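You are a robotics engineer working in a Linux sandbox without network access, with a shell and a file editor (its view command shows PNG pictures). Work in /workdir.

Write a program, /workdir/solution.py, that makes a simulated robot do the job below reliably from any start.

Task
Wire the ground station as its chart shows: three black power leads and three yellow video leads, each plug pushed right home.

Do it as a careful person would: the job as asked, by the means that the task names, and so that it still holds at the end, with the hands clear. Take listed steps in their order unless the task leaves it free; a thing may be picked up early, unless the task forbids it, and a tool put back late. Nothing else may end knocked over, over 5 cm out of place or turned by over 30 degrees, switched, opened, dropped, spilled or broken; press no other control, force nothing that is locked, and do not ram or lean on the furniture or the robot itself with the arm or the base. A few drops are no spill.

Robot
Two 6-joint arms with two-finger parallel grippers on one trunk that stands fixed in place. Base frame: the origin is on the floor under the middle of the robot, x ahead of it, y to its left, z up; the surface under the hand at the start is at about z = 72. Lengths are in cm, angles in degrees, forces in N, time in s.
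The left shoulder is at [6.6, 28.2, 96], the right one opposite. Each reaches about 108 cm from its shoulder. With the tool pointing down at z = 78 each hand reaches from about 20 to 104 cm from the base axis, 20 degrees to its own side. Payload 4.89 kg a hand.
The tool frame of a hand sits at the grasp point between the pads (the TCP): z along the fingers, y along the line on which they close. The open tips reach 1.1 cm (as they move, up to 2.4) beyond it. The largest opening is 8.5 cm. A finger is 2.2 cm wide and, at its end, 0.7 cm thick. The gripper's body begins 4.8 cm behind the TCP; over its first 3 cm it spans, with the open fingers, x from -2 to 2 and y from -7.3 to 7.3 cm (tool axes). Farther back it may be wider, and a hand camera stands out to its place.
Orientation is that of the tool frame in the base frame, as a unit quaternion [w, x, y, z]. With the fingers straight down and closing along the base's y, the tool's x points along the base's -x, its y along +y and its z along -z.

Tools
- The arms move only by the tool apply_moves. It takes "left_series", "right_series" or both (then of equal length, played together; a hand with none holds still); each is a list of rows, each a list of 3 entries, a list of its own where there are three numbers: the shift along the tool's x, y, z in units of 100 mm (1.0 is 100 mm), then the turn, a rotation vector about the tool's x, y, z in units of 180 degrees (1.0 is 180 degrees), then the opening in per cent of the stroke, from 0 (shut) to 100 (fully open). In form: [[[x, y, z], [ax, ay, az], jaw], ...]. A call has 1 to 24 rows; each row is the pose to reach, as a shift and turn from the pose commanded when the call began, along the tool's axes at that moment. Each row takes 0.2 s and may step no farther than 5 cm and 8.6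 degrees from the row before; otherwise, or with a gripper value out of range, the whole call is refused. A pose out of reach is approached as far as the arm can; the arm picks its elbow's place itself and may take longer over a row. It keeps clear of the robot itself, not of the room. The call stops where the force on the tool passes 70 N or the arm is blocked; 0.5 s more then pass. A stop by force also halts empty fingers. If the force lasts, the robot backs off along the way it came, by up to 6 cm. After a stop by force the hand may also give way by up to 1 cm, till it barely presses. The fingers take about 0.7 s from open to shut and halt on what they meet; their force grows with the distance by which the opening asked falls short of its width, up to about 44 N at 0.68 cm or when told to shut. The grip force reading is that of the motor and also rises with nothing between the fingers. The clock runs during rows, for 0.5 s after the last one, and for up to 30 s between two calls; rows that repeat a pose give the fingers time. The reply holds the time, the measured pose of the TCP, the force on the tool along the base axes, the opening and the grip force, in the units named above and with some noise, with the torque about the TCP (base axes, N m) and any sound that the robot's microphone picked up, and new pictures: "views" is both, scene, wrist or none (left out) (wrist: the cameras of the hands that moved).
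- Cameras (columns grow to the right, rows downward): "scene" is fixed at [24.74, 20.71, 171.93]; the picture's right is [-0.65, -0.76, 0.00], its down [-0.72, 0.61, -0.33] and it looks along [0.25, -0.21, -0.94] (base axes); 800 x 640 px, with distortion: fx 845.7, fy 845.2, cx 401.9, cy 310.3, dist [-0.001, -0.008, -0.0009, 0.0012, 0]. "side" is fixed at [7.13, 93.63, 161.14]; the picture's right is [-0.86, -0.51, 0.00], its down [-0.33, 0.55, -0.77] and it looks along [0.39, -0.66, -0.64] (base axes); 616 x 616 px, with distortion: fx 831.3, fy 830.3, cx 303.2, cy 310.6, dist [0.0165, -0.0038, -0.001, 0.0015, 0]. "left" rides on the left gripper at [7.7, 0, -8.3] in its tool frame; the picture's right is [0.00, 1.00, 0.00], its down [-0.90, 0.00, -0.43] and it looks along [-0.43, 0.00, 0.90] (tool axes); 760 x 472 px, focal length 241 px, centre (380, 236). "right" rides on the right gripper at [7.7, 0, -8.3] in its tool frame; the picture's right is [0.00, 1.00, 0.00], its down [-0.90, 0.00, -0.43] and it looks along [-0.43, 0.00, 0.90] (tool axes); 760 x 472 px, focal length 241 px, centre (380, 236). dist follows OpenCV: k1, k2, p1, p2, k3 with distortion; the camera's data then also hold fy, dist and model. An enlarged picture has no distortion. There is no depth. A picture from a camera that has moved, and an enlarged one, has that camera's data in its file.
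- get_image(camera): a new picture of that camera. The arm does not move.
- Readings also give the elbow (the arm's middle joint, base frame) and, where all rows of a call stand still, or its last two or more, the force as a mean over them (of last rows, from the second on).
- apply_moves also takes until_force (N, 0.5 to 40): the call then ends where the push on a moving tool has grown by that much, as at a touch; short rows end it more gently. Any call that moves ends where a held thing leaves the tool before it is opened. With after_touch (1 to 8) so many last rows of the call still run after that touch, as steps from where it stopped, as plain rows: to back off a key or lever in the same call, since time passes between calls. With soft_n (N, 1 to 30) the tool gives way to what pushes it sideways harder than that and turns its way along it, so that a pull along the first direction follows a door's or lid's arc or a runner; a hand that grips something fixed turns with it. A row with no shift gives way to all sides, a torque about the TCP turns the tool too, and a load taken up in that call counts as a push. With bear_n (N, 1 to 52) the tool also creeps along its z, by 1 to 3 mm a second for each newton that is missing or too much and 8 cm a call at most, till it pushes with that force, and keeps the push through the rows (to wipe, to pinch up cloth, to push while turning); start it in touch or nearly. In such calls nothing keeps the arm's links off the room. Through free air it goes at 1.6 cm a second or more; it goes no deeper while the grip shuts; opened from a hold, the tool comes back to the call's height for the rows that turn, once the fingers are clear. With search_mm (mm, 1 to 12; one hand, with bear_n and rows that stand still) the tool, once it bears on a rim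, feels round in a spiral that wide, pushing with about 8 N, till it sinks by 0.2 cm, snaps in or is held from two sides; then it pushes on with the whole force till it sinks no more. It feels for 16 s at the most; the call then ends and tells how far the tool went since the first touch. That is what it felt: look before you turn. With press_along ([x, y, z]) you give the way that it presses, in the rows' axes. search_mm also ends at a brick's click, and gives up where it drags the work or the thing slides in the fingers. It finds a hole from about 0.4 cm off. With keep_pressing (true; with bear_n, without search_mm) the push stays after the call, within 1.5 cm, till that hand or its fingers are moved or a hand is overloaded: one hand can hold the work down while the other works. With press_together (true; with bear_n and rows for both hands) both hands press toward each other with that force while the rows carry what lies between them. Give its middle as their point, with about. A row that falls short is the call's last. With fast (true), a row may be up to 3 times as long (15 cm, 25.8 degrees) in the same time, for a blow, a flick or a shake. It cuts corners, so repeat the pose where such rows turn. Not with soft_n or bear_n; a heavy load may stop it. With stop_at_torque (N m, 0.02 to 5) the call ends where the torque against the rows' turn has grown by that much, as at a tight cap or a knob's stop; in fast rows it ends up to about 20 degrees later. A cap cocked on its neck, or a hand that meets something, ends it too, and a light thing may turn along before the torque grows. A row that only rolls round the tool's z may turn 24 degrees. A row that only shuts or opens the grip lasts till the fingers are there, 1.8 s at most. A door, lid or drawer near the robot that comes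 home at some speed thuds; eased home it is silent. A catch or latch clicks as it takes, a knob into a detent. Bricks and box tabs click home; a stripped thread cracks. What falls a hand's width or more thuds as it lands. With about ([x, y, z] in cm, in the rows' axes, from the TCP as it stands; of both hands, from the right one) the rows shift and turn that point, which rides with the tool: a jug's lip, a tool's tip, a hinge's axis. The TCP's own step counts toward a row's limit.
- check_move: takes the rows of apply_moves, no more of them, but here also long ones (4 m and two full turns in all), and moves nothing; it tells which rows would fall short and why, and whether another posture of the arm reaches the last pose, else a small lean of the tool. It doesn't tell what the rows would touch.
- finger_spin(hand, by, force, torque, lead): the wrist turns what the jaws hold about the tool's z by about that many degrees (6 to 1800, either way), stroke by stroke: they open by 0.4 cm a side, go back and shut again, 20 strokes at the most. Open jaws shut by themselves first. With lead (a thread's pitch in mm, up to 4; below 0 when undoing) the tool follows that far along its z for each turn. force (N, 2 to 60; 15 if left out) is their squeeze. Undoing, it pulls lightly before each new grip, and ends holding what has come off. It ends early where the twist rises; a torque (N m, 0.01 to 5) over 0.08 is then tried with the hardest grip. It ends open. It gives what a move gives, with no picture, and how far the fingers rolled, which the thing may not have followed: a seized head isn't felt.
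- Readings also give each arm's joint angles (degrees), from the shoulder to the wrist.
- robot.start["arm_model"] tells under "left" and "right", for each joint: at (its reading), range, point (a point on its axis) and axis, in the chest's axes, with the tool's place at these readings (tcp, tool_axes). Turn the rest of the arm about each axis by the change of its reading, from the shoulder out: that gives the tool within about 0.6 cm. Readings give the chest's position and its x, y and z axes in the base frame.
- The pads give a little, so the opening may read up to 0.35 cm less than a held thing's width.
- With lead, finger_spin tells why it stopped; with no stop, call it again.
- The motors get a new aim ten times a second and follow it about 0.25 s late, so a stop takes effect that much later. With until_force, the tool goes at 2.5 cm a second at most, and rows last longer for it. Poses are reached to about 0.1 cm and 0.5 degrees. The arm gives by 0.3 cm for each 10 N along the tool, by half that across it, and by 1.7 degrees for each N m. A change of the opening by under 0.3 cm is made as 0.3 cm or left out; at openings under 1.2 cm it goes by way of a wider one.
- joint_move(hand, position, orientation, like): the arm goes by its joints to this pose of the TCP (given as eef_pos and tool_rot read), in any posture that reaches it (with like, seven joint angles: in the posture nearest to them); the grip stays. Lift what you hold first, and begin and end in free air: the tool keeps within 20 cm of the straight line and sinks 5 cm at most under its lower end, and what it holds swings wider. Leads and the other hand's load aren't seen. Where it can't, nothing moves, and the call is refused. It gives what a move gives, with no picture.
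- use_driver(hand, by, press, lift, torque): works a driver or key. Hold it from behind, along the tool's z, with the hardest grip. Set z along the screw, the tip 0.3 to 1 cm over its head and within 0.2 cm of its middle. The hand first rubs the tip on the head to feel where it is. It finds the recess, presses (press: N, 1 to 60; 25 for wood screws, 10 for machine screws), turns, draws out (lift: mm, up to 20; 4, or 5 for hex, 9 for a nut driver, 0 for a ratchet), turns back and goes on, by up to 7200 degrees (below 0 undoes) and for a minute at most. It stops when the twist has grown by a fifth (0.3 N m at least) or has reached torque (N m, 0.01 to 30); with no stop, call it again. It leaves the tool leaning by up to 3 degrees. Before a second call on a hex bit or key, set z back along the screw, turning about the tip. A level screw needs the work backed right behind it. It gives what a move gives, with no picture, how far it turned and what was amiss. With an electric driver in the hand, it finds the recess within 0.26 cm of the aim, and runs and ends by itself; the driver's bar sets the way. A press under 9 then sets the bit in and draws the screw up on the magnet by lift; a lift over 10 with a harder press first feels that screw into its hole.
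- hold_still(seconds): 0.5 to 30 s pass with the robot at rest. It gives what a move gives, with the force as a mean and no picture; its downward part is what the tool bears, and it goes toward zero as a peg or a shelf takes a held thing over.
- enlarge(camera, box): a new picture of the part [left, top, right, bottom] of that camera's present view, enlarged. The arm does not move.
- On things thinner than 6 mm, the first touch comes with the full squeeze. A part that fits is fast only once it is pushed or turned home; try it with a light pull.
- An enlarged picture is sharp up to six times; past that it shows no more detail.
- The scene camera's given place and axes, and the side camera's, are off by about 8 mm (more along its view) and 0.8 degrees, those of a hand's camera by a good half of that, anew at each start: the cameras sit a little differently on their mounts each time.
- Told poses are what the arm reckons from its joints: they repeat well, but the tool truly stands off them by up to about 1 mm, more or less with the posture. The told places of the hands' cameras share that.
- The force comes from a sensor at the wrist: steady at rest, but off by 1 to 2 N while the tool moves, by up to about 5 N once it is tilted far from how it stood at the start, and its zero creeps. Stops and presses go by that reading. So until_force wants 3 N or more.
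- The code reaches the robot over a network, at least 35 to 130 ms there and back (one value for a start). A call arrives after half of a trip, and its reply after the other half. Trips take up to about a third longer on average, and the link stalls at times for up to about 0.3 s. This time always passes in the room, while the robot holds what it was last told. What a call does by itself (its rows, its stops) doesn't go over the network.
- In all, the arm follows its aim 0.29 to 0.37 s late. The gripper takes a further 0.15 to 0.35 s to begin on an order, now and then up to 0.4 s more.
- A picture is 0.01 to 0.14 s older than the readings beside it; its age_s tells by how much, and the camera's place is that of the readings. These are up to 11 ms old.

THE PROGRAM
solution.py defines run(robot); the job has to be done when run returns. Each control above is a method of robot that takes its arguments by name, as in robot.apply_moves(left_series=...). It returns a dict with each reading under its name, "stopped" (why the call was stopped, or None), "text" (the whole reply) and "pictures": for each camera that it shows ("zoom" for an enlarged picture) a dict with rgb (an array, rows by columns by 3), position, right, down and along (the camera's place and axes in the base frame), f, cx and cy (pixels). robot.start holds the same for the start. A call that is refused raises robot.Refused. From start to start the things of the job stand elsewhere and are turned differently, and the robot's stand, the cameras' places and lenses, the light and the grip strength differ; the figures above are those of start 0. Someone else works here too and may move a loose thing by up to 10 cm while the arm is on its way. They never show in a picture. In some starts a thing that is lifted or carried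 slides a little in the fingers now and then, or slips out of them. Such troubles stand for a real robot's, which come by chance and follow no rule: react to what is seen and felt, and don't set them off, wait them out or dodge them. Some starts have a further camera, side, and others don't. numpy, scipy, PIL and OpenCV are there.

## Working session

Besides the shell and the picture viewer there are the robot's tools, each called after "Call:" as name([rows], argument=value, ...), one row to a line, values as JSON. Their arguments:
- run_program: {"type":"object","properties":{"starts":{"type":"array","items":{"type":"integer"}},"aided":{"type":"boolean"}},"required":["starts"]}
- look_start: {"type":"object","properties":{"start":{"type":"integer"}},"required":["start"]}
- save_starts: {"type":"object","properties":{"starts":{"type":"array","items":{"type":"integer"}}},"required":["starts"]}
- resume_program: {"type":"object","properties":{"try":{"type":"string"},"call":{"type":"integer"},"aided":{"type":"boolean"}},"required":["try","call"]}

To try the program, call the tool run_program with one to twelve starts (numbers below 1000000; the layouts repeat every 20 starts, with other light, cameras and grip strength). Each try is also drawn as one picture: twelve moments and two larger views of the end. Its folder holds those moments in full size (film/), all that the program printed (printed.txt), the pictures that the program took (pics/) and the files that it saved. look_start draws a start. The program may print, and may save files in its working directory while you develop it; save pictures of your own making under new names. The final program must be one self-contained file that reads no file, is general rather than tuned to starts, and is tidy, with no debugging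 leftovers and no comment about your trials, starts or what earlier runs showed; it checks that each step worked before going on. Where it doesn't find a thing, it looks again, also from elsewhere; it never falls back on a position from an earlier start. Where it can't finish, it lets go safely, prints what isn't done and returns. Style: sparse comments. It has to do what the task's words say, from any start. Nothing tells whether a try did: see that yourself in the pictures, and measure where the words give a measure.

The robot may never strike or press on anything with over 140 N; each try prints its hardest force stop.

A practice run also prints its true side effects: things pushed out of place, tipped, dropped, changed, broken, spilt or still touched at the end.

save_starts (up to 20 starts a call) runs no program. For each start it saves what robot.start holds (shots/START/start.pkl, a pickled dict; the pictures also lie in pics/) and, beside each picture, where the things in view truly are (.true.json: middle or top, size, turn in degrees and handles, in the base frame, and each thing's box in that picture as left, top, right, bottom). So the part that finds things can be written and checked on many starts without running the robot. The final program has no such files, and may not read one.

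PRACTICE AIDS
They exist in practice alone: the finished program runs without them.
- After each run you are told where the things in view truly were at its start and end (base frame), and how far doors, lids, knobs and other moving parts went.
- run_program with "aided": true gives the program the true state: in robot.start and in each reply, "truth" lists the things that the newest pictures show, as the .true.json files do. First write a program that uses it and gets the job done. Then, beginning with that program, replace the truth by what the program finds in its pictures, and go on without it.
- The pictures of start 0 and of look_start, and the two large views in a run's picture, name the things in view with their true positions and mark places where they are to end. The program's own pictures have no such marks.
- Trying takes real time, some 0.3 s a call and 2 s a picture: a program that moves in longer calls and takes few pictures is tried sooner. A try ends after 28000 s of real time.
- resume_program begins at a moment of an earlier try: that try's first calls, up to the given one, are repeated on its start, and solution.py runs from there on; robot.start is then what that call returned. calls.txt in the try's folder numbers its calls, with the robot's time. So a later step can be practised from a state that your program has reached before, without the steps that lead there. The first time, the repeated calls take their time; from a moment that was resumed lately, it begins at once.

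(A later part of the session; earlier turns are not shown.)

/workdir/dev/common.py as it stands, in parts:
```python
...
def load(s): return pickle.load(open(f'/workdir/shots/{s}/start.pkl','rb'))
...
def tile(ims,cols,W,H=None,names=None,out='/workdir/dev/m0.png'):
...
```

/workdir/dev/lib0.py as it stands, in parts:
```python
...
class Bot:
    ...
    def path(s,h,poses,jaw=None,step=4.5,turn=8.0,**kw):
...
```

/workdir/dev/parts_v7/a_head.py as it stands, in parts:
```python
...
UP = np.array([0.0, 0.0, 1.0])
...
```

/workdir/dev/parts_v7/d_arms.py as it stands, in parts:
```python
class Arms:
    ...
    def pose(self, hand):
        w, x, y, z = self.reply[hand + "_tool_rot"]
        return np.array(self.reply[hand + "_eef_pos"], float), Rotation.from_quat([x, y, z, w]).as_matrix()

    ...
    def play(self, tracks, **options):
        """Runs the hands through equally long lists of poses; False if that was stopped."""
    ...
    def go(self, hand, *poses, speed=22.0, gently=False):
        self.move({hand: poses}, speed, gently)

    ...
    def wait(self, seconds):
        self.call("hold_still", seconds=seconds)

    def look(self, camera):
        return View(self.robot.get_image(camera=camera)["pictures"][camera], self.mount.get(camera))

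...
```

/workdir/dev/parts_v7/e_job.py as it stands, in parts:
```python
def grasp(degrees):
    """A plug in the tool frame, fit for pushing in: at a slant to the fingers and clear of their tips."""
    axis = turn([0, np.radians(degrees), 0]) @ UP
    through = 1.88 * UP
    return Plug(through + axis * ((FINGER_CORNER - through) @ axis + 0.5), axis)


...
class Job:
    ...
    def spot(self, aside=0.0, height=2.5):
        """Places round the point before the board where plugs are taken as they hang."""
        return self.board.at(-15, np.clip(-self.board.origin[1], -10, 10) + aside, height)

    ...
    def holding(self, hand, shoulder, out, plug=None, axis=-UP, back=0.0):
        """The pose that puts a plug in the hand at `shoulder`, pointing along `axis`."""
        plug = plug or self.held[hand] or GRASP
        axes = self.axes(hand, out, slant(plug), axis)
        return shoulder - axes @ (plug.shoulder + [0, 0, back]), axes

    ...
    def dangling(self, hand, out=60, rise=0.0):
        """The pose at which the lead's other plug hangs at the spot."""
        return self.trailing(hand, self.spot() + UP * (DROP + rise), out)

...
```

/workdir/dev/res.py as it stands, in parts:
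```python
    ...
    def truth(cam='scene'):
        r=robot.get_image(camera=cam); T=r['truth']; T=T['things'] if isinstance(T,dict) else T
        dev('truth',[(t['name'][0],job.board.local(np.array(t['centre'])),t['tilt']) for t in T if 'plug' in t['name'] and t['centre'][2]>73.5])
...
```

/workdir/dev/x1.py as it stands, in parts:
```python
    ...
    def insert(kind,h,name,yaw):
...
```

```bash
cd /workdir && cat dev/sh.py && ls runs/033_start165565/pics | grep png | sed -n 1,70p | tr '\n' ' ' && ls runs/033_start165565/film && sed -n 115,172p runs/033_start165565/calls.txt | tr '\n' ';'
```

```text
import sys; sys.path.insert(0,'dev')
from common import *
run=sys.argv[1]; cols=int(sys.argv[2]); W=int(sys.argv[3]); sel=sys.argv[4:]
R=records(run); ims=[];names=[]
for n,tag,name,kw,r in R:
    for c,p in r['pictures'].items():
        ok=False
        for s in sel:
            if s[0].isdigit():
                a,_,b=s.partition('-'); ok|=int(a)<=n<=int(b or a)
            else: ok|= s==tag or s==tag+':'+c
        if ok: ims.append(dec(p)['rgb']); names.append(f'{n} {tag} {c}')
print(names); tile(ims,cols,W,names=names)
000_left.png 000_right.png 000_scene.png 000_side.png 004_left.png 006_left.png 009_left.png 011_left.png 014_left.png 016_left.png 022_right.png 024_right.png 027_right.png 029_right.png 032_right.png 034_right.png 041_zoom.png 046_zoom.png 070_zoom.png 072_zoom.png 075_zoom.png 077_zoom.png 080_zoom.png 089_zoom.png 091_zoom.png 093_zoom.png 096_zoom.png 099_zoom.png 106_zoom.png 120_zoom.png 129_zoom.png 138_zoom.png 148_zoom.png 158_zoom.png 168_zoom.png 172_zoom.png 193_zoom.png 195_zoom.png 197_zoom.png 199_zoom.png 202_zoom.png 210_zoom.png 212_zoom.png 214_zoom.png 216_zoom.png 219_zoom.png 226_zoom.png 234_zoom.png 243_zoom.png 252_zoom.png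 260_zoom.png 264_zoom.png 269_zoom.png 271_zoom.png 274_zoom.png 279_zoom.png 283_zoom.png 285_zoom.png 288_zoom.png 293_zoom.png 297_zoom.png 299_zoom.png 302_zoom.png 307_zoom.png 311_zoom.png 313_zoom.png 316_zoom.png 321_zoom.png 325_zoom.png 327_zoom.png 00_0s.png
01_61s.png
02_120s.png
03_199s.png
04_310s.png
05_489s.png
06_795s.png
07_984s.png
08_1213s.png
09_1502s.png
10_1849s.png
11_2176s.png
115 261.9 s apply_moves;116 266.1 s apply_moves;117 270.6 s apply_moves;118 272.2 s apply_moves;119 272.2 s enlarge;120 278.4 s apply_moves;121 279.3 s apply_moves;122 280.5 s apply_moves;123 281.8 s apply_moves;124 283.8 s apply_moves;125 284.7 s apply_moves;126 286.4 s apply_moves;127 287.5 s apply_moves;128 287.6 s enlarge;129 293.2 s apply_moves;130 298.7 s apply_moves;131 302.4 s apply_moves;132 308.0 s apply_moves;133 309.6 s apply_moves;134 315.7 s apply_moves;135 319.2 s apply_moves;136 319.3 s enlarge;137 325.0 s apply_moves;138 328.1 s apply_moves;139 328.2 s enlarge;140 330.1 s apply_moves;141 331.2 s apply_moves;142 333.2 s apply_moves;143 334.7 s apply_moves;144 335.8 s apply_moves;145 341.5 s apply_moves;146 347.2 s apply_moves;147 352.8 s apply_moves;148 358.3 s apply_moves;149 363.8 s apply_moves;150 369.3 s apply_moves;151 370.5 s apply_moves;152 376.0 s apply_moves;153 381.5 s apply_moves;154 386.4 s apply_moves;155 387.6 s apply_moves;156 391.1 s hold_still;157 391.2 s enlarge;158 393.1 s apply_moves;159 393.1 s enlarge;160 395.1 s apply_moves;161 395.1 s enlarge;162 397.2 s apply_moves;163 397.2 s enlarge;164 398.2 s apply_moves;165 399.9 s apply_moves;166 399.9 s enlarge;167 403.7 s apply_moves;168 407.2 s apply_moves;169 408.8 s apply_moves;170 409.9 s apply_moves;171 412.7 s apply_moves;172 416.3 s hold_still;
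```

```bash
cd /workdir && cat dev/common.py | head -50; python - <<'E'
import sys; sys.path.insert(0,'dev')
from common import *
d='runs/033_start165565/'
sel=['041','046','070','072','075','080','138','148','158','168','172','193','195','197','199','202','210','212','226','243']
ims=[cv2.imread(d+f'pics/{s}_zoom.png')[:,:,::-1] for s in sel]
tile(ims,4,480,300,names=sel)
E
```

```text
import pickle, json, numpy as np, cv2
def load(s): return pickle.load(open(f'/workdir/shots/{s}/start.pkl','rb'))
def proj(p,P):
    P=np.asarray(P,float); d=P-np.asarray(p['position'])
    z=d@np.asarray(p['along']); x=(d@np.asarray(p['right']))/z; y=(d@np.asarray(p['down']))/z
    if p.get('dist') is not None:
        k1,k2,p1,p2,k3=p['dist']; r2=x*x+y*y; k=1+k1*r2+k2*r2*r2+k3*r2**3
        x,y=x*k+2*p1*x*y+p2*(r2+2*x*x), y*k+p1*(r2+2*y*y)+2*p2*x*y
    return np.stack([x*p['f']+p['cx'],y*p.get('fy',p['f'])+p['cy']],-1)
def ortho(p,x0,x1,y0,y1,z,res):
    xs=np.arange(x1,x0,-res); ys=np.arange(y1,y0,-res)
    X,Y=np.meshgrid(xs,ys,indexing='ij')
    uv=proj(p,np.stack([X,Y,np.full_like(X,z)],-1)).astype(np.float32)
    return cv2.remap(p['rgb'],uv[...,0],uv[...,1],cv2.INTER_CUBIC)
def things(s):
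    out=[]
    for c in ('scene','side','left','right'):
        try: t=json.load(open(f'/workdir/shots/{s}/pics/000_{c}.true.json'))['things']
        except FileNotFoundError: continue
        for a in t:
            if not any(b['name']==a['name'] and b['centre']==a['centre'] for b in out): out.append(a)
    return out
def loadpic(path):
    p=json.load(open(path[:-4]+'.json')); p['rgb']=cv2.imread(path)[:,:,::-1].copy()
    for k in('position','right','down','along'): p[k]=np.array(p[k])
    return p
def records(run):
    import glob
    f=open(glob.glob(f'/workdir/runs/{run}*/rec.pkl')[0],'rb'); out=[]
    while True:
        try: out.append(pickle.load(f))
        except (EOFError,pickle.UnpicklingError): break
    return out
def dec(p): return {**p,'rgb':cv2.imdecode(p['rgb'],1)}
def true_things(r):
    t=r.get('truth') or []
    return t['things'] if isinstance(t,dict) else t
def tile(ims,cols,W,H=None,names=None,out='/workdir/dev/m0.png'):
    H=H or int(W*0.63); o=[]
    for k,im in enumerate(ims):
        im=np.clip(im,0,255).astype(np.uint8)
        if im.ndim==2: im=np.dstack([im]*3)
        s=min(W/im.shape[1],H/im.shape[0]); im=cv2.resize(im,None,fx=s,fy=s,interpolation=cv2.INTER_AREA)[:H,:W,::-1]
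        c=np.zeros((H,W,3),np.uint8); c[:im.shape[0],:im.shape[1]]=im
        if names: cv2.putText(c,str(names[k]),(5,H-8),0,0.55,(255,0,255),2)
        o.append(c)
    while len(o)%cols: o.append(np.zeros_like(o[0]))
    cv2.imwrite(out,np.vstack([np.hstack(o[i:i+cols]) for i in range(0,len(o),cols)]))
def draw(view,plugs,outline,im=None,col=(255,0,255)):
    im=view.rgb.copy() if im is None else im
```

View /workdir/dev/m0.png

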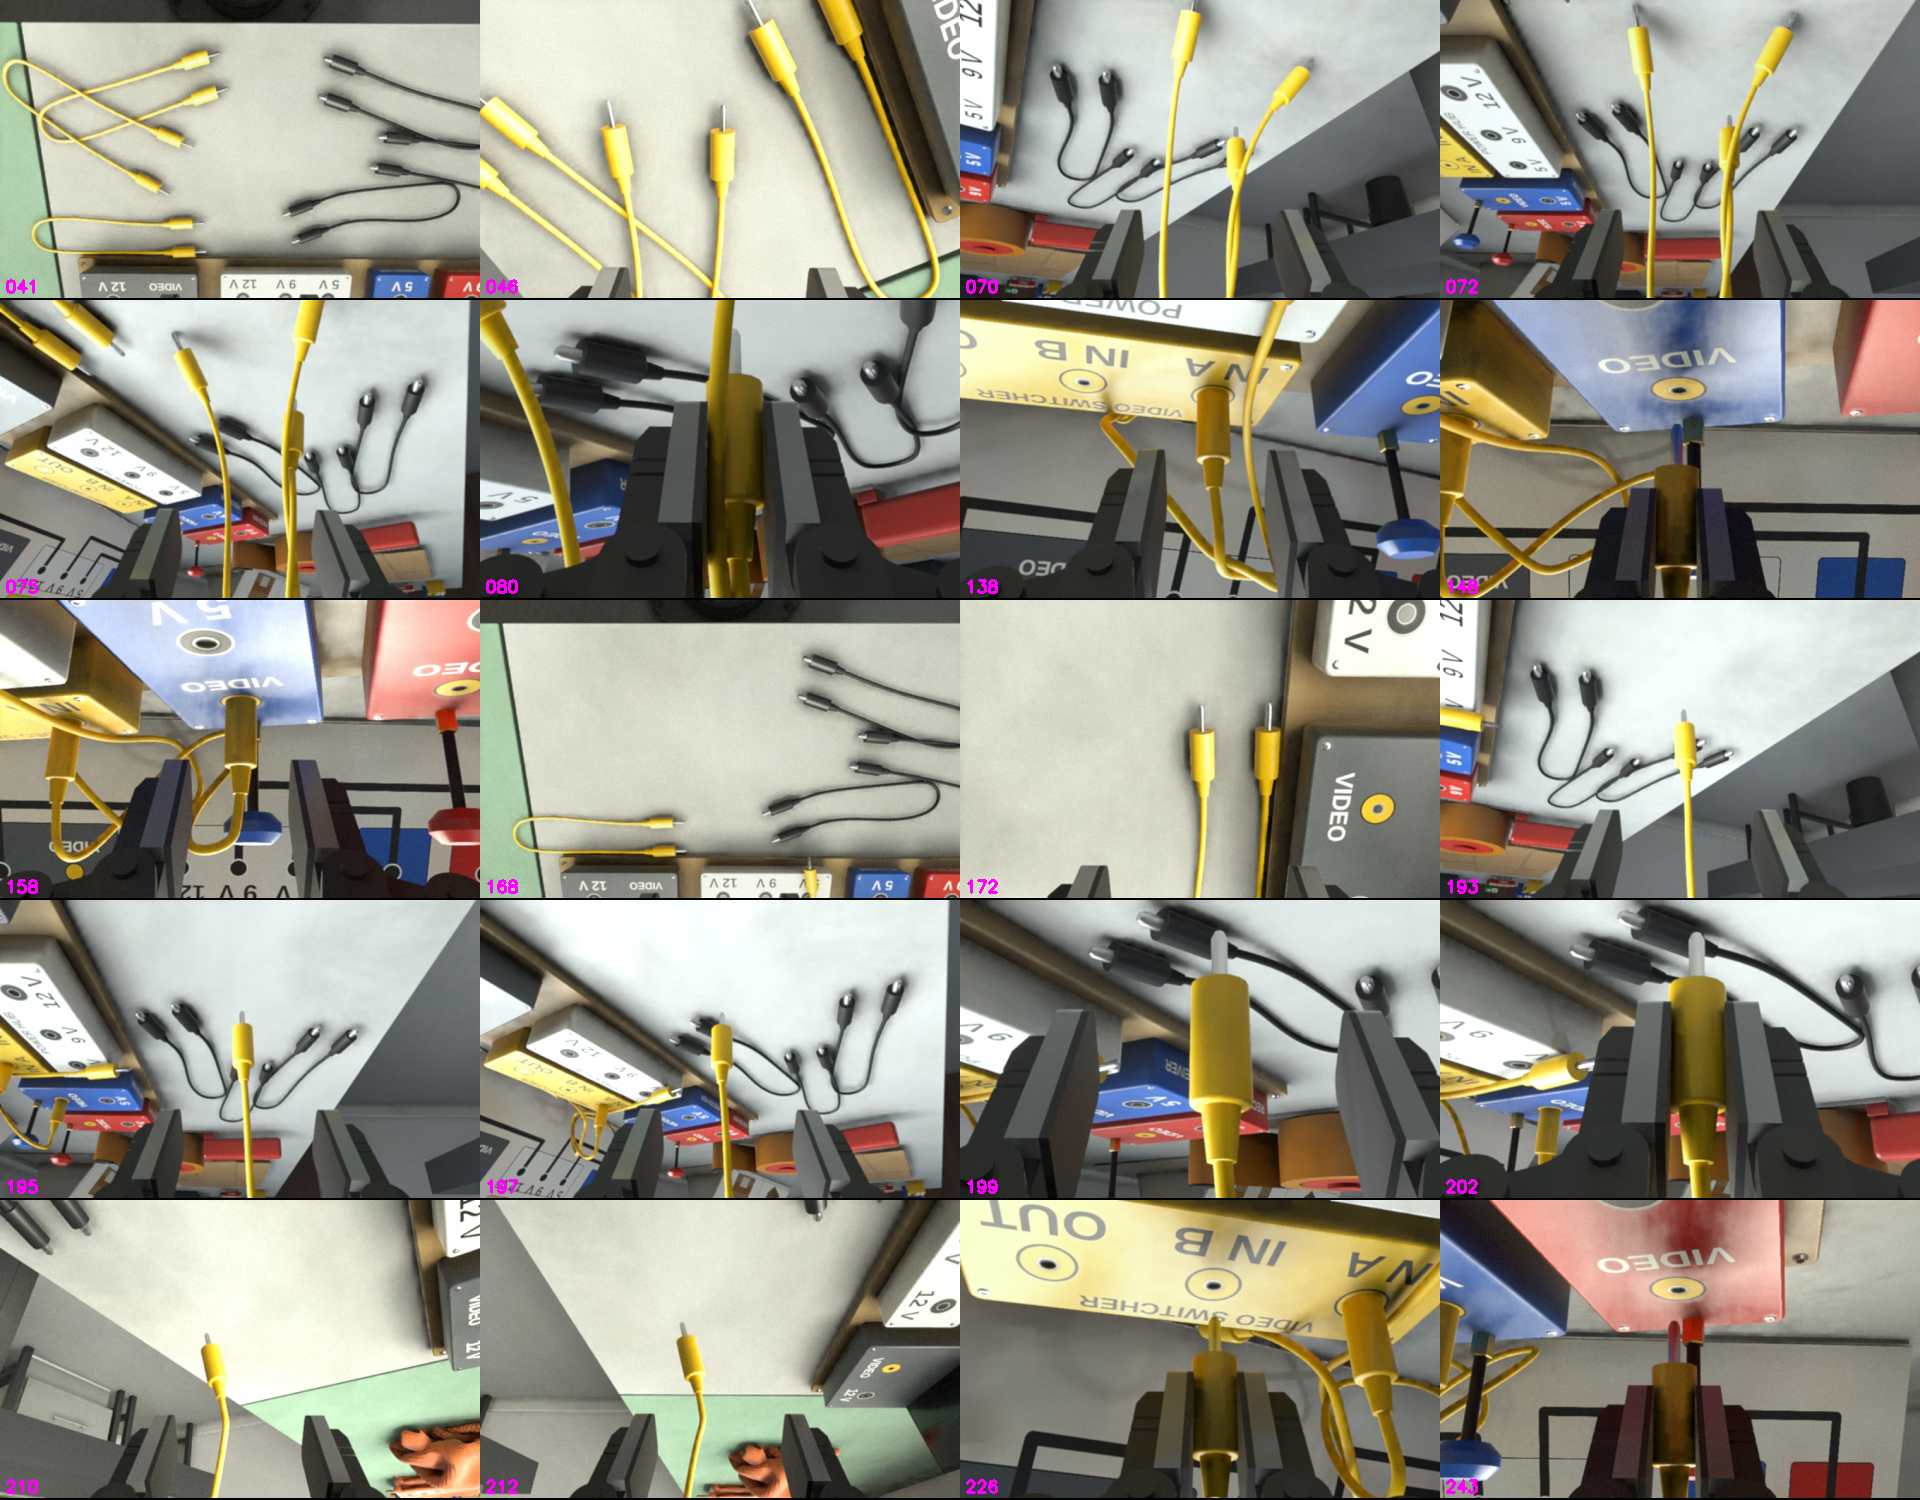

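```bash
cd /workdir && python - <<'E'
import sys; sys.path.insert(0,'dev')
from common import *
d='runs/033_start165565/'
sel=['041','070','089','091','093','099','106','120','129']
ims=[cv2.imread(d+f'pics/{s}_zoom.png')[:,:,::-1] for s in sel]
ims+=[cv2.imread(d+f'film/{s}.png')[100:480,200:800,::-1] for s in ('02_120s','03_199s','04_310s')]
tile(ims,3,660,410,names=sel+['120s','199s','310s'])
E
```

```text
(no output)
```

View /workdir/dev/m0.png

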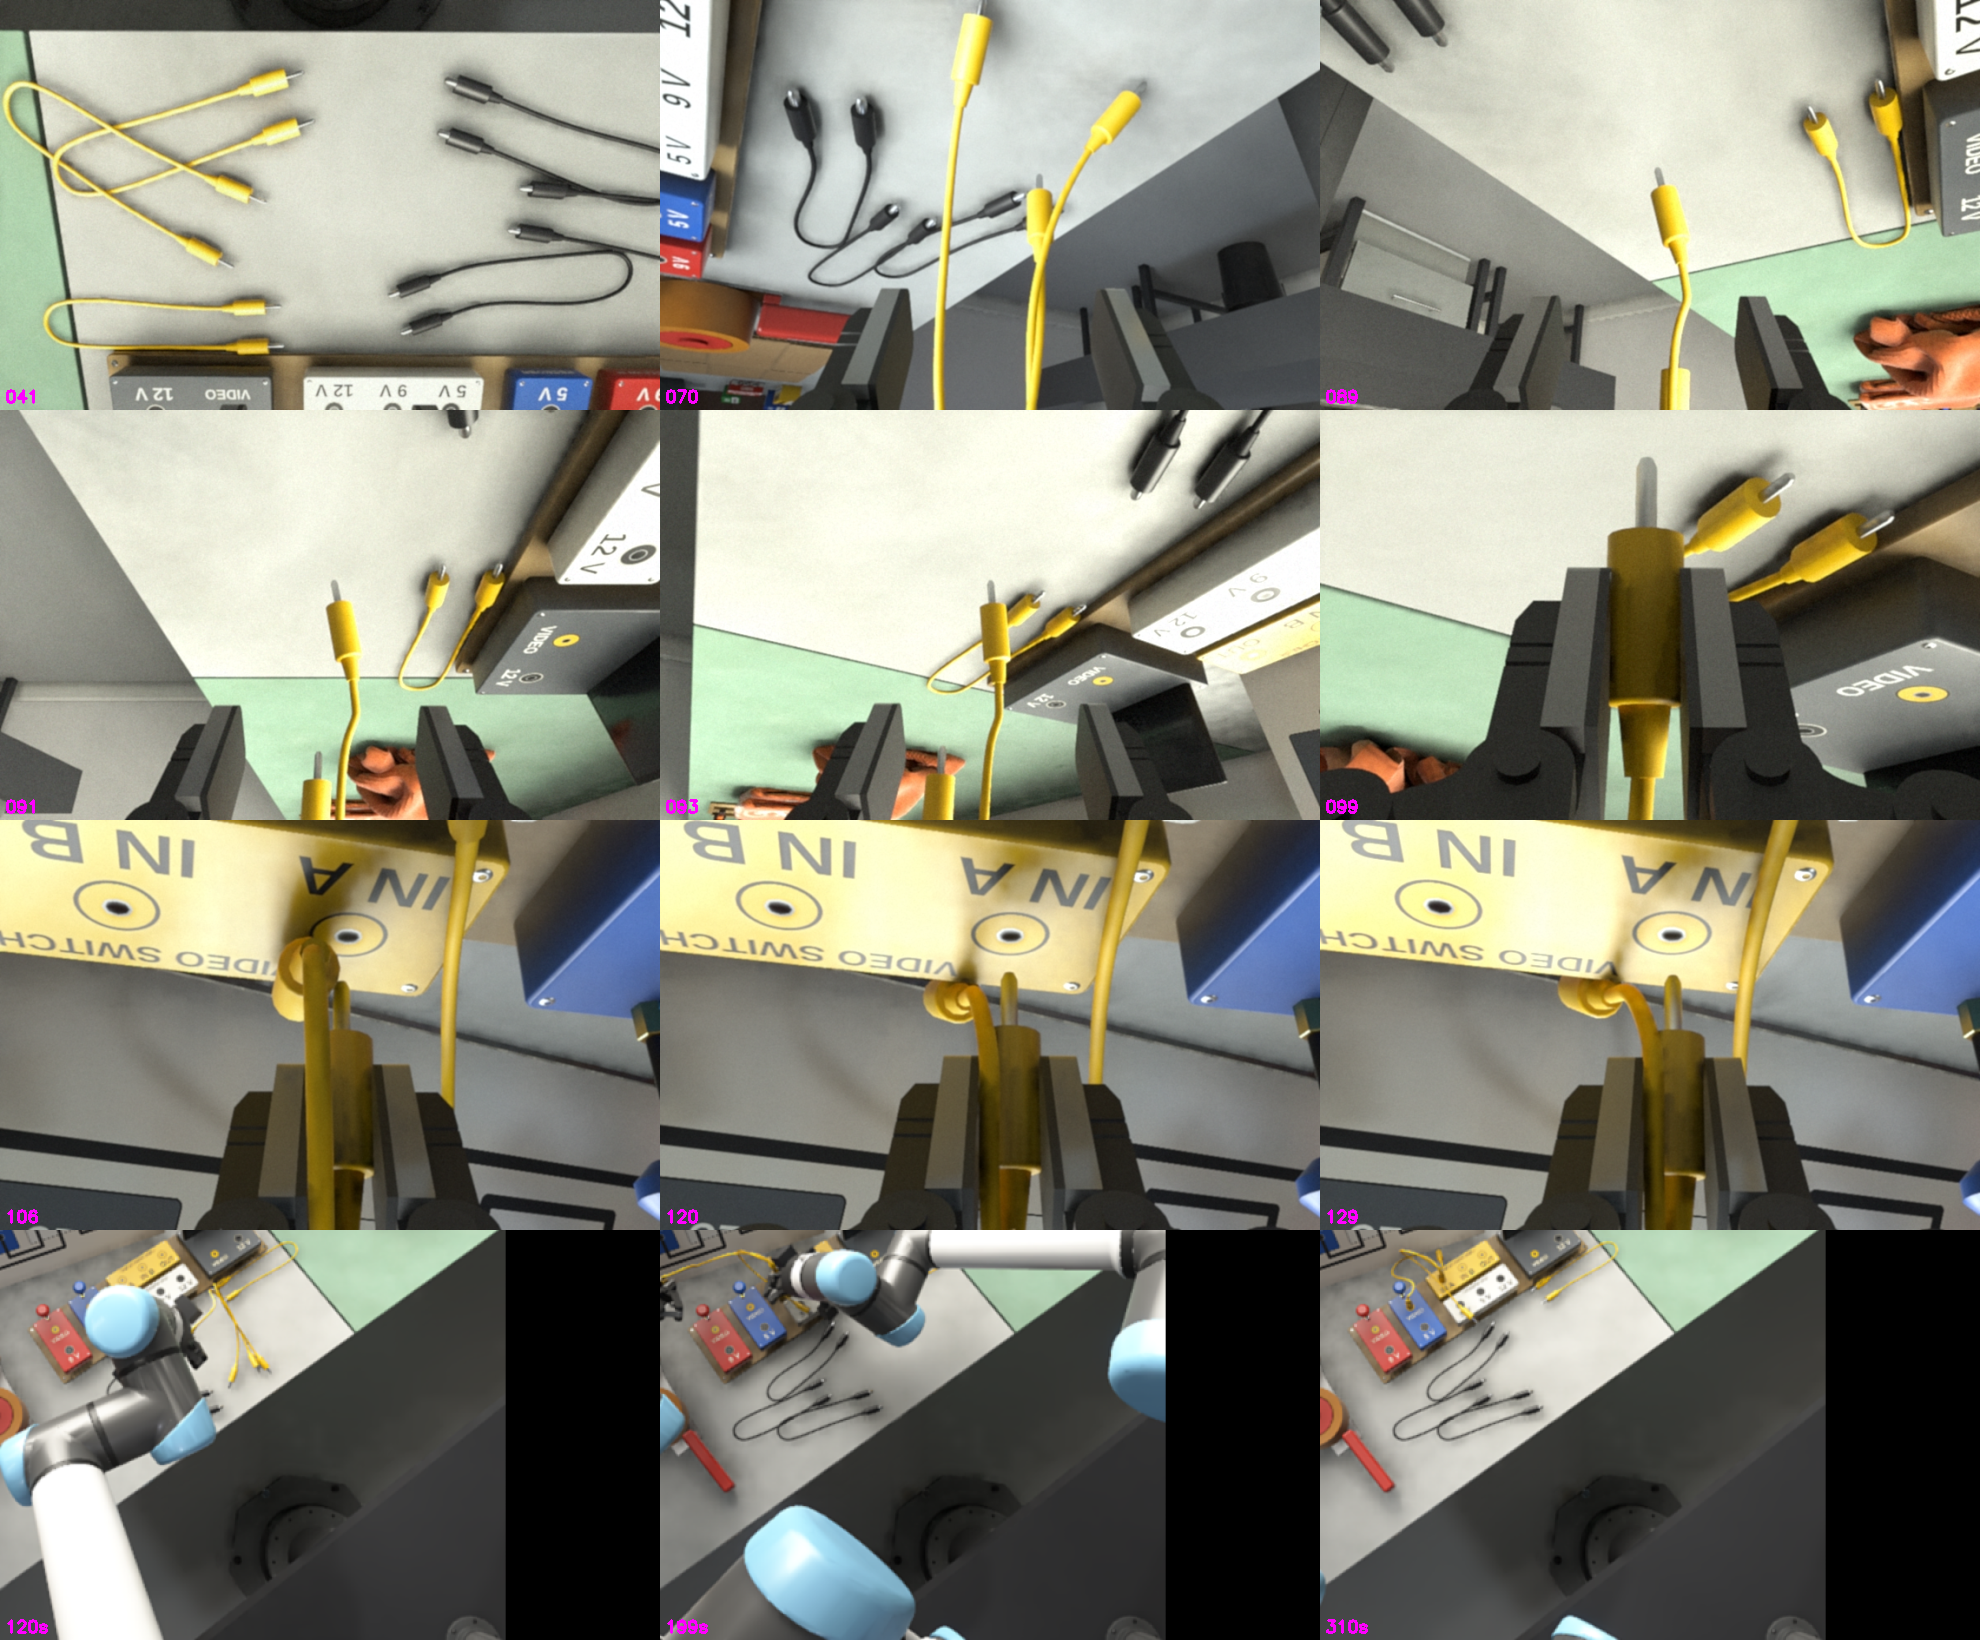

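```bash
cd /workdir && sed -n 28,75p runs/033_start165565/calls.txt | tr '\n' ';'; echo; cat dev/res.py; echo ------; cat dev/res2.py; echo -----; cat dev/parts/z_rec.py; python - <<'E'
import cv2
im=cv2.imread('/workdir/runs/033_start165565/pics/041_zoom.png')[60:330,0:380]
cv2.imwrite('/workdir/dev/m0.png',cv2.resize(im,None,fx=3.5,fy=3.5,interpolation=cv2.INTER_CUBIC))
E
```

```text
28 60.8 s apply_moves;29 63.7 s apply_moves;30 69.8 s apply_moves;31 73.4 s apply_moves;32 73.4 s enlarge;33 79.2 s apply_moves;34 84.6 s apply_moves;35 84.6 s enlarge;36 86.6 s apply_moves;37 87.8 s apply_moves;38 89.7 s apply_moves;39 91.2 s apply_moves;40 92.3 s apply_moves;41 98.0 s apply_moves;42 103.6 s apply_moves;43 109.1 s apply_moves;44 114.6 s apply_moves;45 120.1 s apply_moves;46 125.5 s apply_moves;47 131.0 s apply_moves;48 136.5 s apply_moves;49 141.4 s apply_moves;50 142.6 s apply_moves;51 146.1 s hold_still;52 146.2 s enlarge;53 148.1 s apply_moves;54 148.2 s enlarge;55 150.1 s apply_moves;56 150.2 s enlarge;57 152.2 s apply_moves;58 152.3 s enlarge;59 153.3 s apply_moves;60 155.0 s apply_moves;61 155.0 s enlarge;62 158.8 s apply_moves;63 162.3 s apply_moves;64 163.8 s apply_moves;65 165.0 s apply_moves;66 167.7 s apply_moves;67 171.2 s hold_still;68 171.3 s enlarge;69 173.2 s apply_moves;70 173.3 s enlarge;71 175.3 s apply_moves;72 175.3 s enlarge;73 177.4 s apply_moves;74 177.4 s enlarge;75 178.4 s apply_moves;
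import sys; sys.path.insert(0,'dev')
from common import *
import os
run,snip=sys.argv[1:3]
os.system('dev/build.sh')
cal=[r[3] for r in records(run) if r[2]=='note:cal'][-1]
s=open('solution.py').read()
s+=f'''

def run(robot):
    robot=Rec(robot); job=Job(robot); arms=job.arms
    arms.mount={{h:np.array(v) for h,v in { {h:v.tolist() for h,v in cal['mount'].items()} }.items()}}
    job.boards={{h:Frame(*v) for h,v in { {h:(v[0].tolist(),v[1]) for h,v in cal['boards'].items()} }.items()}}
    job.board=job.boards['right']
    note('cal', mount=arms.mount, boards={{h: (b.origin, b.yaw) for h, b in job.boards.items()}})
    for h in HANDS:
        if arms.width(h)<1.5: arms.opening[h]=0
    def truth(cam='scene'):
        r=robot.get_image(camera=cam); T=r['truth']; T=T['things'] if isinstance(T,dict) else T
        dev('truth',[(t['name'][0],job.board.local(np.array(t['centre'])),t['tilt']) for t in T if 'plug' in t['name'] and t['centre'][2]>73.5])
    def experiment():
'''+''.join('        '+l for l in open(snip))+'''
    try: experiment()
    except Trouble as t: dev('TROUBLE',t)
'''
open('solution.py','w').write(s)
------
# like res.py, for a run of the final build: the calibration is redone from its pictures
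import sys,glob,os; sys.path.insert(0,'dev')
from common import *
exec(''.join(open('dev/parts/'+f).read() for f in('a_head.py','b_view.py','c_board.py','c_plug.py')))
run,snip=sys.argv[1:3]
cache=f'dev/cal_{run}.pkl'
if not os.path.exists(cache):
    d=f'runs/{run}/pics/'
    board=guess_board([View(loadpic(d+f'000_{c}.png')) for c in('scene',)+HANDS])[1]
    cal={'mount':{},'boards':{}}
    for h in HANDS:
        views=[View(loadpic(f)) for f in sorted(glob.glob(d+f'*_{h}.png'))[1:7]]
        S=[sight_sockets(v,settle_board(v,board)) for v in views]
        keep=[i for i,s in enumerate(S) if len(s)>=4]
        board,m,mis=calibrate([views[i] for i in keep],[S[i] for i in keep],board)
        print(h,[len(s) for s in S],board.origin,board.yaw,mis)
        cal['mount'][h]=m; cal['boards'][h]=(board.origin,board.yaw)
    pickle.dump(cal,open(cache,'wb'))
cal=pickle.load(open(cache,'rb'))
src=open('dev/res.py').read()
src=src[src.index("s=open('solution.py')"):]
os.system('dev/build.sh'); exec(src)
-----


import pickle as _pk, time as _time, sys as _sys
_REC=[None]; _T0=_time.time()
def _fmt(v):
    if isinstance(v,np.ndarray): return '['+' '.join('%.2f'%x for x in v.ravel())+']'
    if isinstance(v,(float,np.floating)): return '%.2f'%v
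    if isinstance(v,(list,tuple)): return '('+', '.join(_fmt(x) for x in v)+')'
    return str(v)
def dev(*a):
    r=_REC[0]; r.log.write('%4d t=%5.0f r=%4.0f '%(r.n,r.t,_time.time()-_T0)+' '.join(_fmt(v) for v in a)+'\n'); r.log.flush()
def note(name,**kw): _REC[0].note(name,**kw)
class Rec:
    def __init__(s, robot):
        _REC[0]=s; s.r=robot; s.start=robot.start; s.Refused=robot.Refused; s.n=0; s.t=0; s.tag=''; s.f=open('rec.pkl','wb'); s.log=open('log.txt','w'); s.put('start',{},robot.start)
    def put(s,name,kw,r):
        d={k:v for k,v in r.items() if k!='pictures'}
        d['pictures']={c:{**p,'rgb':cv2.imencode('.jpg',np.asarray(p['rgb']),[cv2.IMWRITE_JPEG_QUALITY,97,cv2.IMWRITE_JPEG_SAMPLING_FACTOR,cv2.IMWRITE_JPEG_SAMPLING_FACTOR_444])[1]} for c,p in r.get('pictures',{}).items()}
        _pk.dump((s.n,s.tag,name,kw,d),s.f); s.f.flush()
    def note(s,name,**kw): _pk.dump((s.n,s.tag,'note:'+name,kw,{'pictures':{}}),s.f); s.f.flush()
    def __getattr__(s,name):
        fn=getattr(s.r,name)
        def call(**kw):
            f=_sys._getframe(1); tag=''
            while f and not tag:
                if type(f.f_locals.get('self')).__name__=='Job': tag=f.f_code.co_name
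                f=f.f_back
            s.tag=tag
            r=fn(**kw); s.n+=1; s.t=r.get('t',s.t); s.put(name,kw,r)
            extra=[l for l in r['text'].split('\n') if not l.startswith(('left_','right_','chest','t:','left joints','right joints')) and l.strip()]
            if extra and name not in('get_image','enlarge'): dev('   [%s]'%tag,' | '.join(e.replace('; the commanded pose is now the measured one','')[:110] for e in extra))
            return r
        return call
```

View /workdir/dev/m0.png

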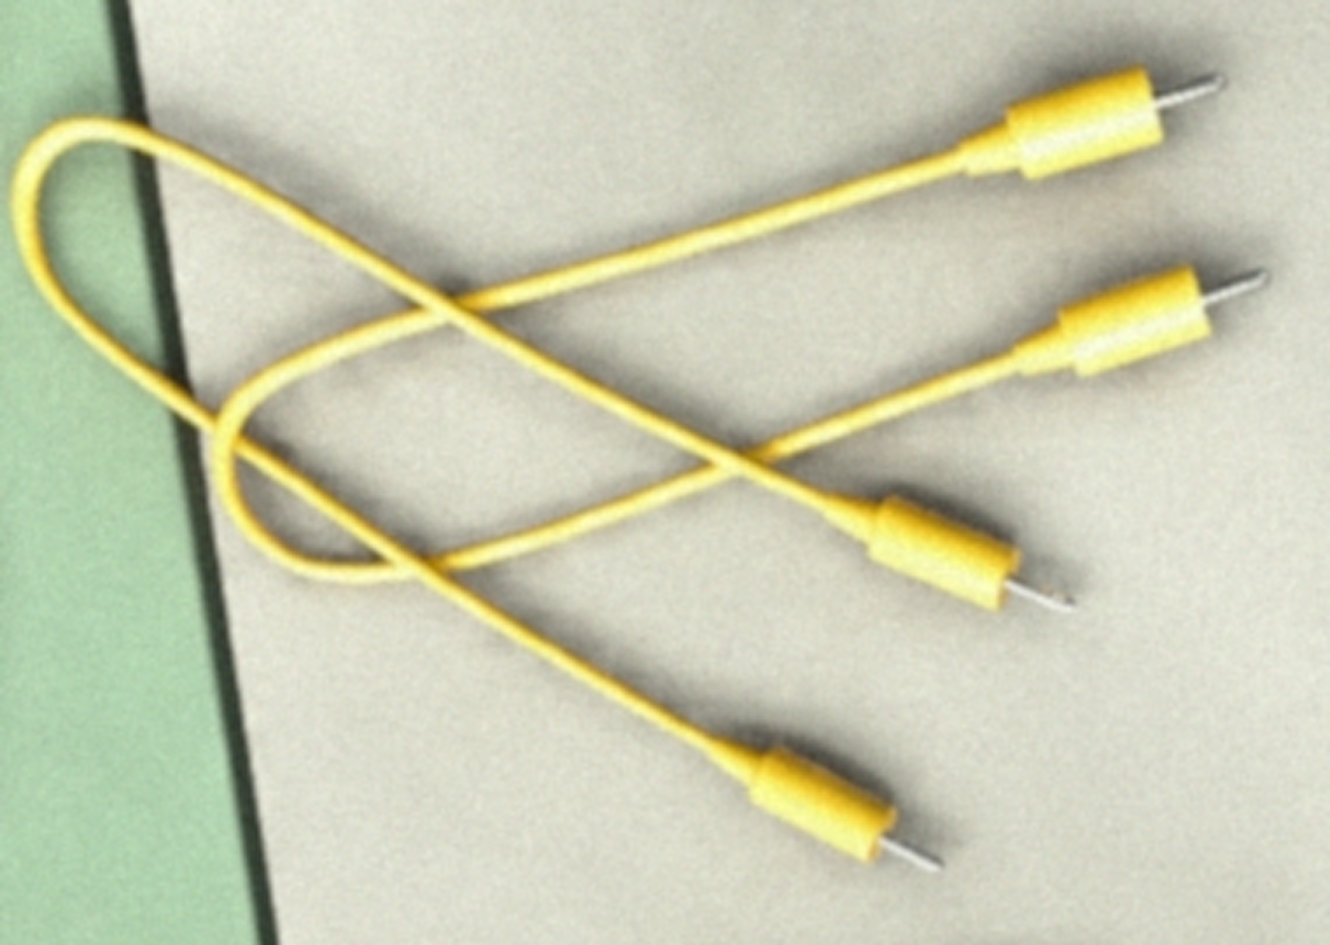

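```bash
cd /workdir && nproc && ls runs | sed 's/_start.*//' | sort | uniq -c | tr '\n' ' '; echo; cat runs/033_start165565/pics/070_zoom.json; echo; ls runs/032_start8845 runs/025_start*5 | head -30; python - <<'E'
import glob,json
for f in sorted(glob.glob('/workdir/runs/033_start165565/pics/*_zoom.json'))[:28]:
    j=json.load(open(f)); print(f[-13:-10],round(j['f']),j['position'],end=' | ')
E
```

```text
2
      1 002       1 003       1 004       1 005       1 006       1 007       1 008       2 009       2 010       1 011       4 012       6 013       1 014      12 015       1 016       1 017       1 018       1 019      12 020       1 021       1 022      12 023       1 024      12 025       1 026      12 027      12 028       1 029       1 030       1 031      12 032      12 033 
{"position": [63.96, -14.77, 89.74], "right": [-0.8625, -0.506, -0.0015], "down": [-0.241, 0.4081, 0.8806], "along": [-0.445, 0.7599, -0.4739], "f": 525.0, "cx": 381.1, "cy": 265.4, "age_s": 0.025}
runs/025_start105:
calls.txt
film
film.png
log.txt
pics
printed.txt
rec.pkl
solution.py

runs/025_start115:
calls.txt
film
film.png
log.txt
pics
printed.txt
rec.pkl
solution.py

runs/032_start8845:
calls.txt
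film
film.png
log.txt
pics
printed.txt
rec.pkl
solution.py
041 483 [56.4, -0.66, 106.93] | 046 725 [61.45, -4.01, 94.94] | 070 525 [63.96, -14.77, 89.74] | 072 525 [55.53, -17.02, 89.82] | 075 527 [47.11, -14.83, 89.75] | 077 965 [47.2, -10.4, 82.98] | 080 965 [47.07, -10.42, 82.84] | 089 527 [63.89, 14.61, 89.74] | 091 526 [55.5, 16.85, 89.68] | 093 526 [46.91, 14.57, 89.79] | 096 965 [50.6, 9.9, 84.08] | 099 965 [50.51, 9.74, 84.4] | 106 770 [64.96, 6.58, 83.54] | 120 770 [64.83, 6.62, 83.45] | 129 774 [64.86, 6.67, 83.44] | 138 725 [61.81, 5.92, 84.03] | 148 770 [63.29, 20.0, 81.45] | 158 725 [59.63, 20.88, 81.67] | 168 483 [56.45, -0.55, 107.06] | 172 725 [62.24, 0.37, 94.97] | 193 525 [63.91, -14.79, 89.75] | 195 527 [55.64, -17.1, 89.89] | 197 527 [47.13, -14.83, 89.77] | 199 965 [49.7, -10.98, 83.4] | 202 965 [49.58, -11.09, 83.33] | 210 527 [63.97, 14.58, 89.78] | 212 527 [55.51, 16.91, 89.78] | 214 527 [46.97, 14.5, 89.75] | 
```

```bash
cd /workdir && cat > dev/snip.py <<'E'
def shots():
    arms.go('right', job.holding('right', job.spot(0,14), 110, grasp(75), back=16))
    arms.look('right'); truth('scene')
dev(arms.pose('left')[0], job.dangling('left')[0])
arms.go('left', job.dangling('left'), gently=True)
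shots()
p,a=arms.pose('left')
# a few quick bobs
for k in range(2):
    arms.play({'left':[(p+UP*d,a) for d in (4,8,4,0,4,8,4,0,4,8,4,0,0)]})
    arms.wait(3); shots()
for k in range(2):
    arms.play({'left':[(p+UP*d,a) for d in (12,12,0,0,12,12,0,0,12,12,0,0,0)]},fast=True)
    arms.wait(3); shots()
E
python dev/res2.py 033_start165565 dev/snip.py
```

```text
1282 /workdir/solution.py
left [12, 9, 10, 12, 10, 10] [70.46753714  4.54724795 75.44317963] 0.08369734254853903 0.05114425688261086
right [12, 10, 11, 11, 9, 8] [70.41776547  4.41456365 75.51402943] 0.2319594798389551 0.06696793539799542
```

Call:
resume_program(try="033_start165565", call=47, aided=true)

```text
start 165565: the program ran to its end; ended at 175 s after 25 calls; force stops 0; side effects: gs video2 b is still touched; picture: runs/034_start165565/film.png
truly, at the start (base frame, cm): power lead middle [50.7, 19.5, 72.3]; power plug middle [46.0, 9.8, 72.6], turned -20.0 degrees; power plug middle [49.5, 9.5, 72.6], turned -31.0 degrees; power lead middle [56.0, 26.1, 72.3]; power plug middle [53.0, 16.3, 72.7], turned 57.0 degrees; power plug middle [56.2, 15.7, 72.6], turned -29.0 degrees; power lead middle [60.0, 16.8, 72.2]; power plug middle [60.5, 6.2, 72.6], turned -121.0 degrees; power plug middle [63.6, 7.4, 72.6], turned 0.0 degrees; video lead middle [50.0, -14.7, 72.3]; video plug middle [45.5, -5.0, 72.6], turned 14.0 degrees; video plug middle [48.8, -4.2, 72.6], turned 16.0 degrees; video lead middle [50.4, -18.6, 72.5]; video plug middle [53.1, -8.0, 72.6], turned -16.0 degrees; video plug middle [57.8, -10.8, 72.6], turned -27.0 degrees; video lead middle [64.0, -17.6, 72.2]
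truly, at the end (base frame, cm): power lead middle [50.7, 19.5, 72.3]; power plug middle [46.0, 9.8, 72.6], turned -20.0 degrees; power plug middle [49.5, 9.5, 72.6], turned -31.0 degrees; power lead middle [56.0, 26.1, 72.3]; power plug middle [53.0, 16.3, 72.7], turned 57.0 degrees; power plug middle [56.2, 15.7, 72.6], turned -29.0 degrees; power lead middle [60.0, 16.8, 72.2]; power plug middle [60.5, 6.2, 72.6], turned -155.0 degrees; power plug middle [63.7, 7.5, 72.6], turned -152.0 degrees; video lead middle [59.2, 6.5, 72.9]; video plug middle [51.3, -1.5, 72.6], turned -37.0 degrees; video plug middle [58.5, -4.4, 72.6], turned -19.0 degrees; video lead middle [55.8, 0.7, 97.7]; video plug middle [55.4, -0.4, 79.0], turned -50.0 degrees; video plug middle [52.4, 5.2, 111.1], turned 96.0 degrees; video lead middle [64.0, -17.6, 72.2]
```

```bash
cd /workdir && cat runs/034_start165565/log.txt | cut -c1-330; python dev/sh.py 034 4 490 0-99
```

```text
   0 t=    0 r= 178 [52.00 5.94 112.97] [52.00 5.84 113.01]
   5 t=  143 r= 207 truth ((v, [-20.35 -6.93 -1.51], 40), (v, [-12.25 -6.97 -1.61], 43), (v, [-17.73 -3.64 3.29], 6), (v, [-18.01 0.86 35.59], 68))
  10 t=  151 r= 228 truth ((v, [-15.34 -4.85 3.59], 2), (v, [-18.11 0.86 35.59], 68))
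  15 t=  159 r= 251 truth ((v, [-15.14 -4.55 3.59], 2), (v, [-18.01 0.86 35.59], 68))
  20 t=  167 r= 265 truth ((v, [-15.14 -4.75 3.59], 2), (v, [-18.11 0.76 35.59], 67))
  25 t=  175 r= 283 truth ((v, [-15.04 -4.75 3.49], 2), (v, [-18.01 0.86 35.59], 68))
['4  right', '5  scene', '9  right', '10  scene', '14  right', '15  scene', '19  right', '20  scene', '24  right', '25  scene']
```

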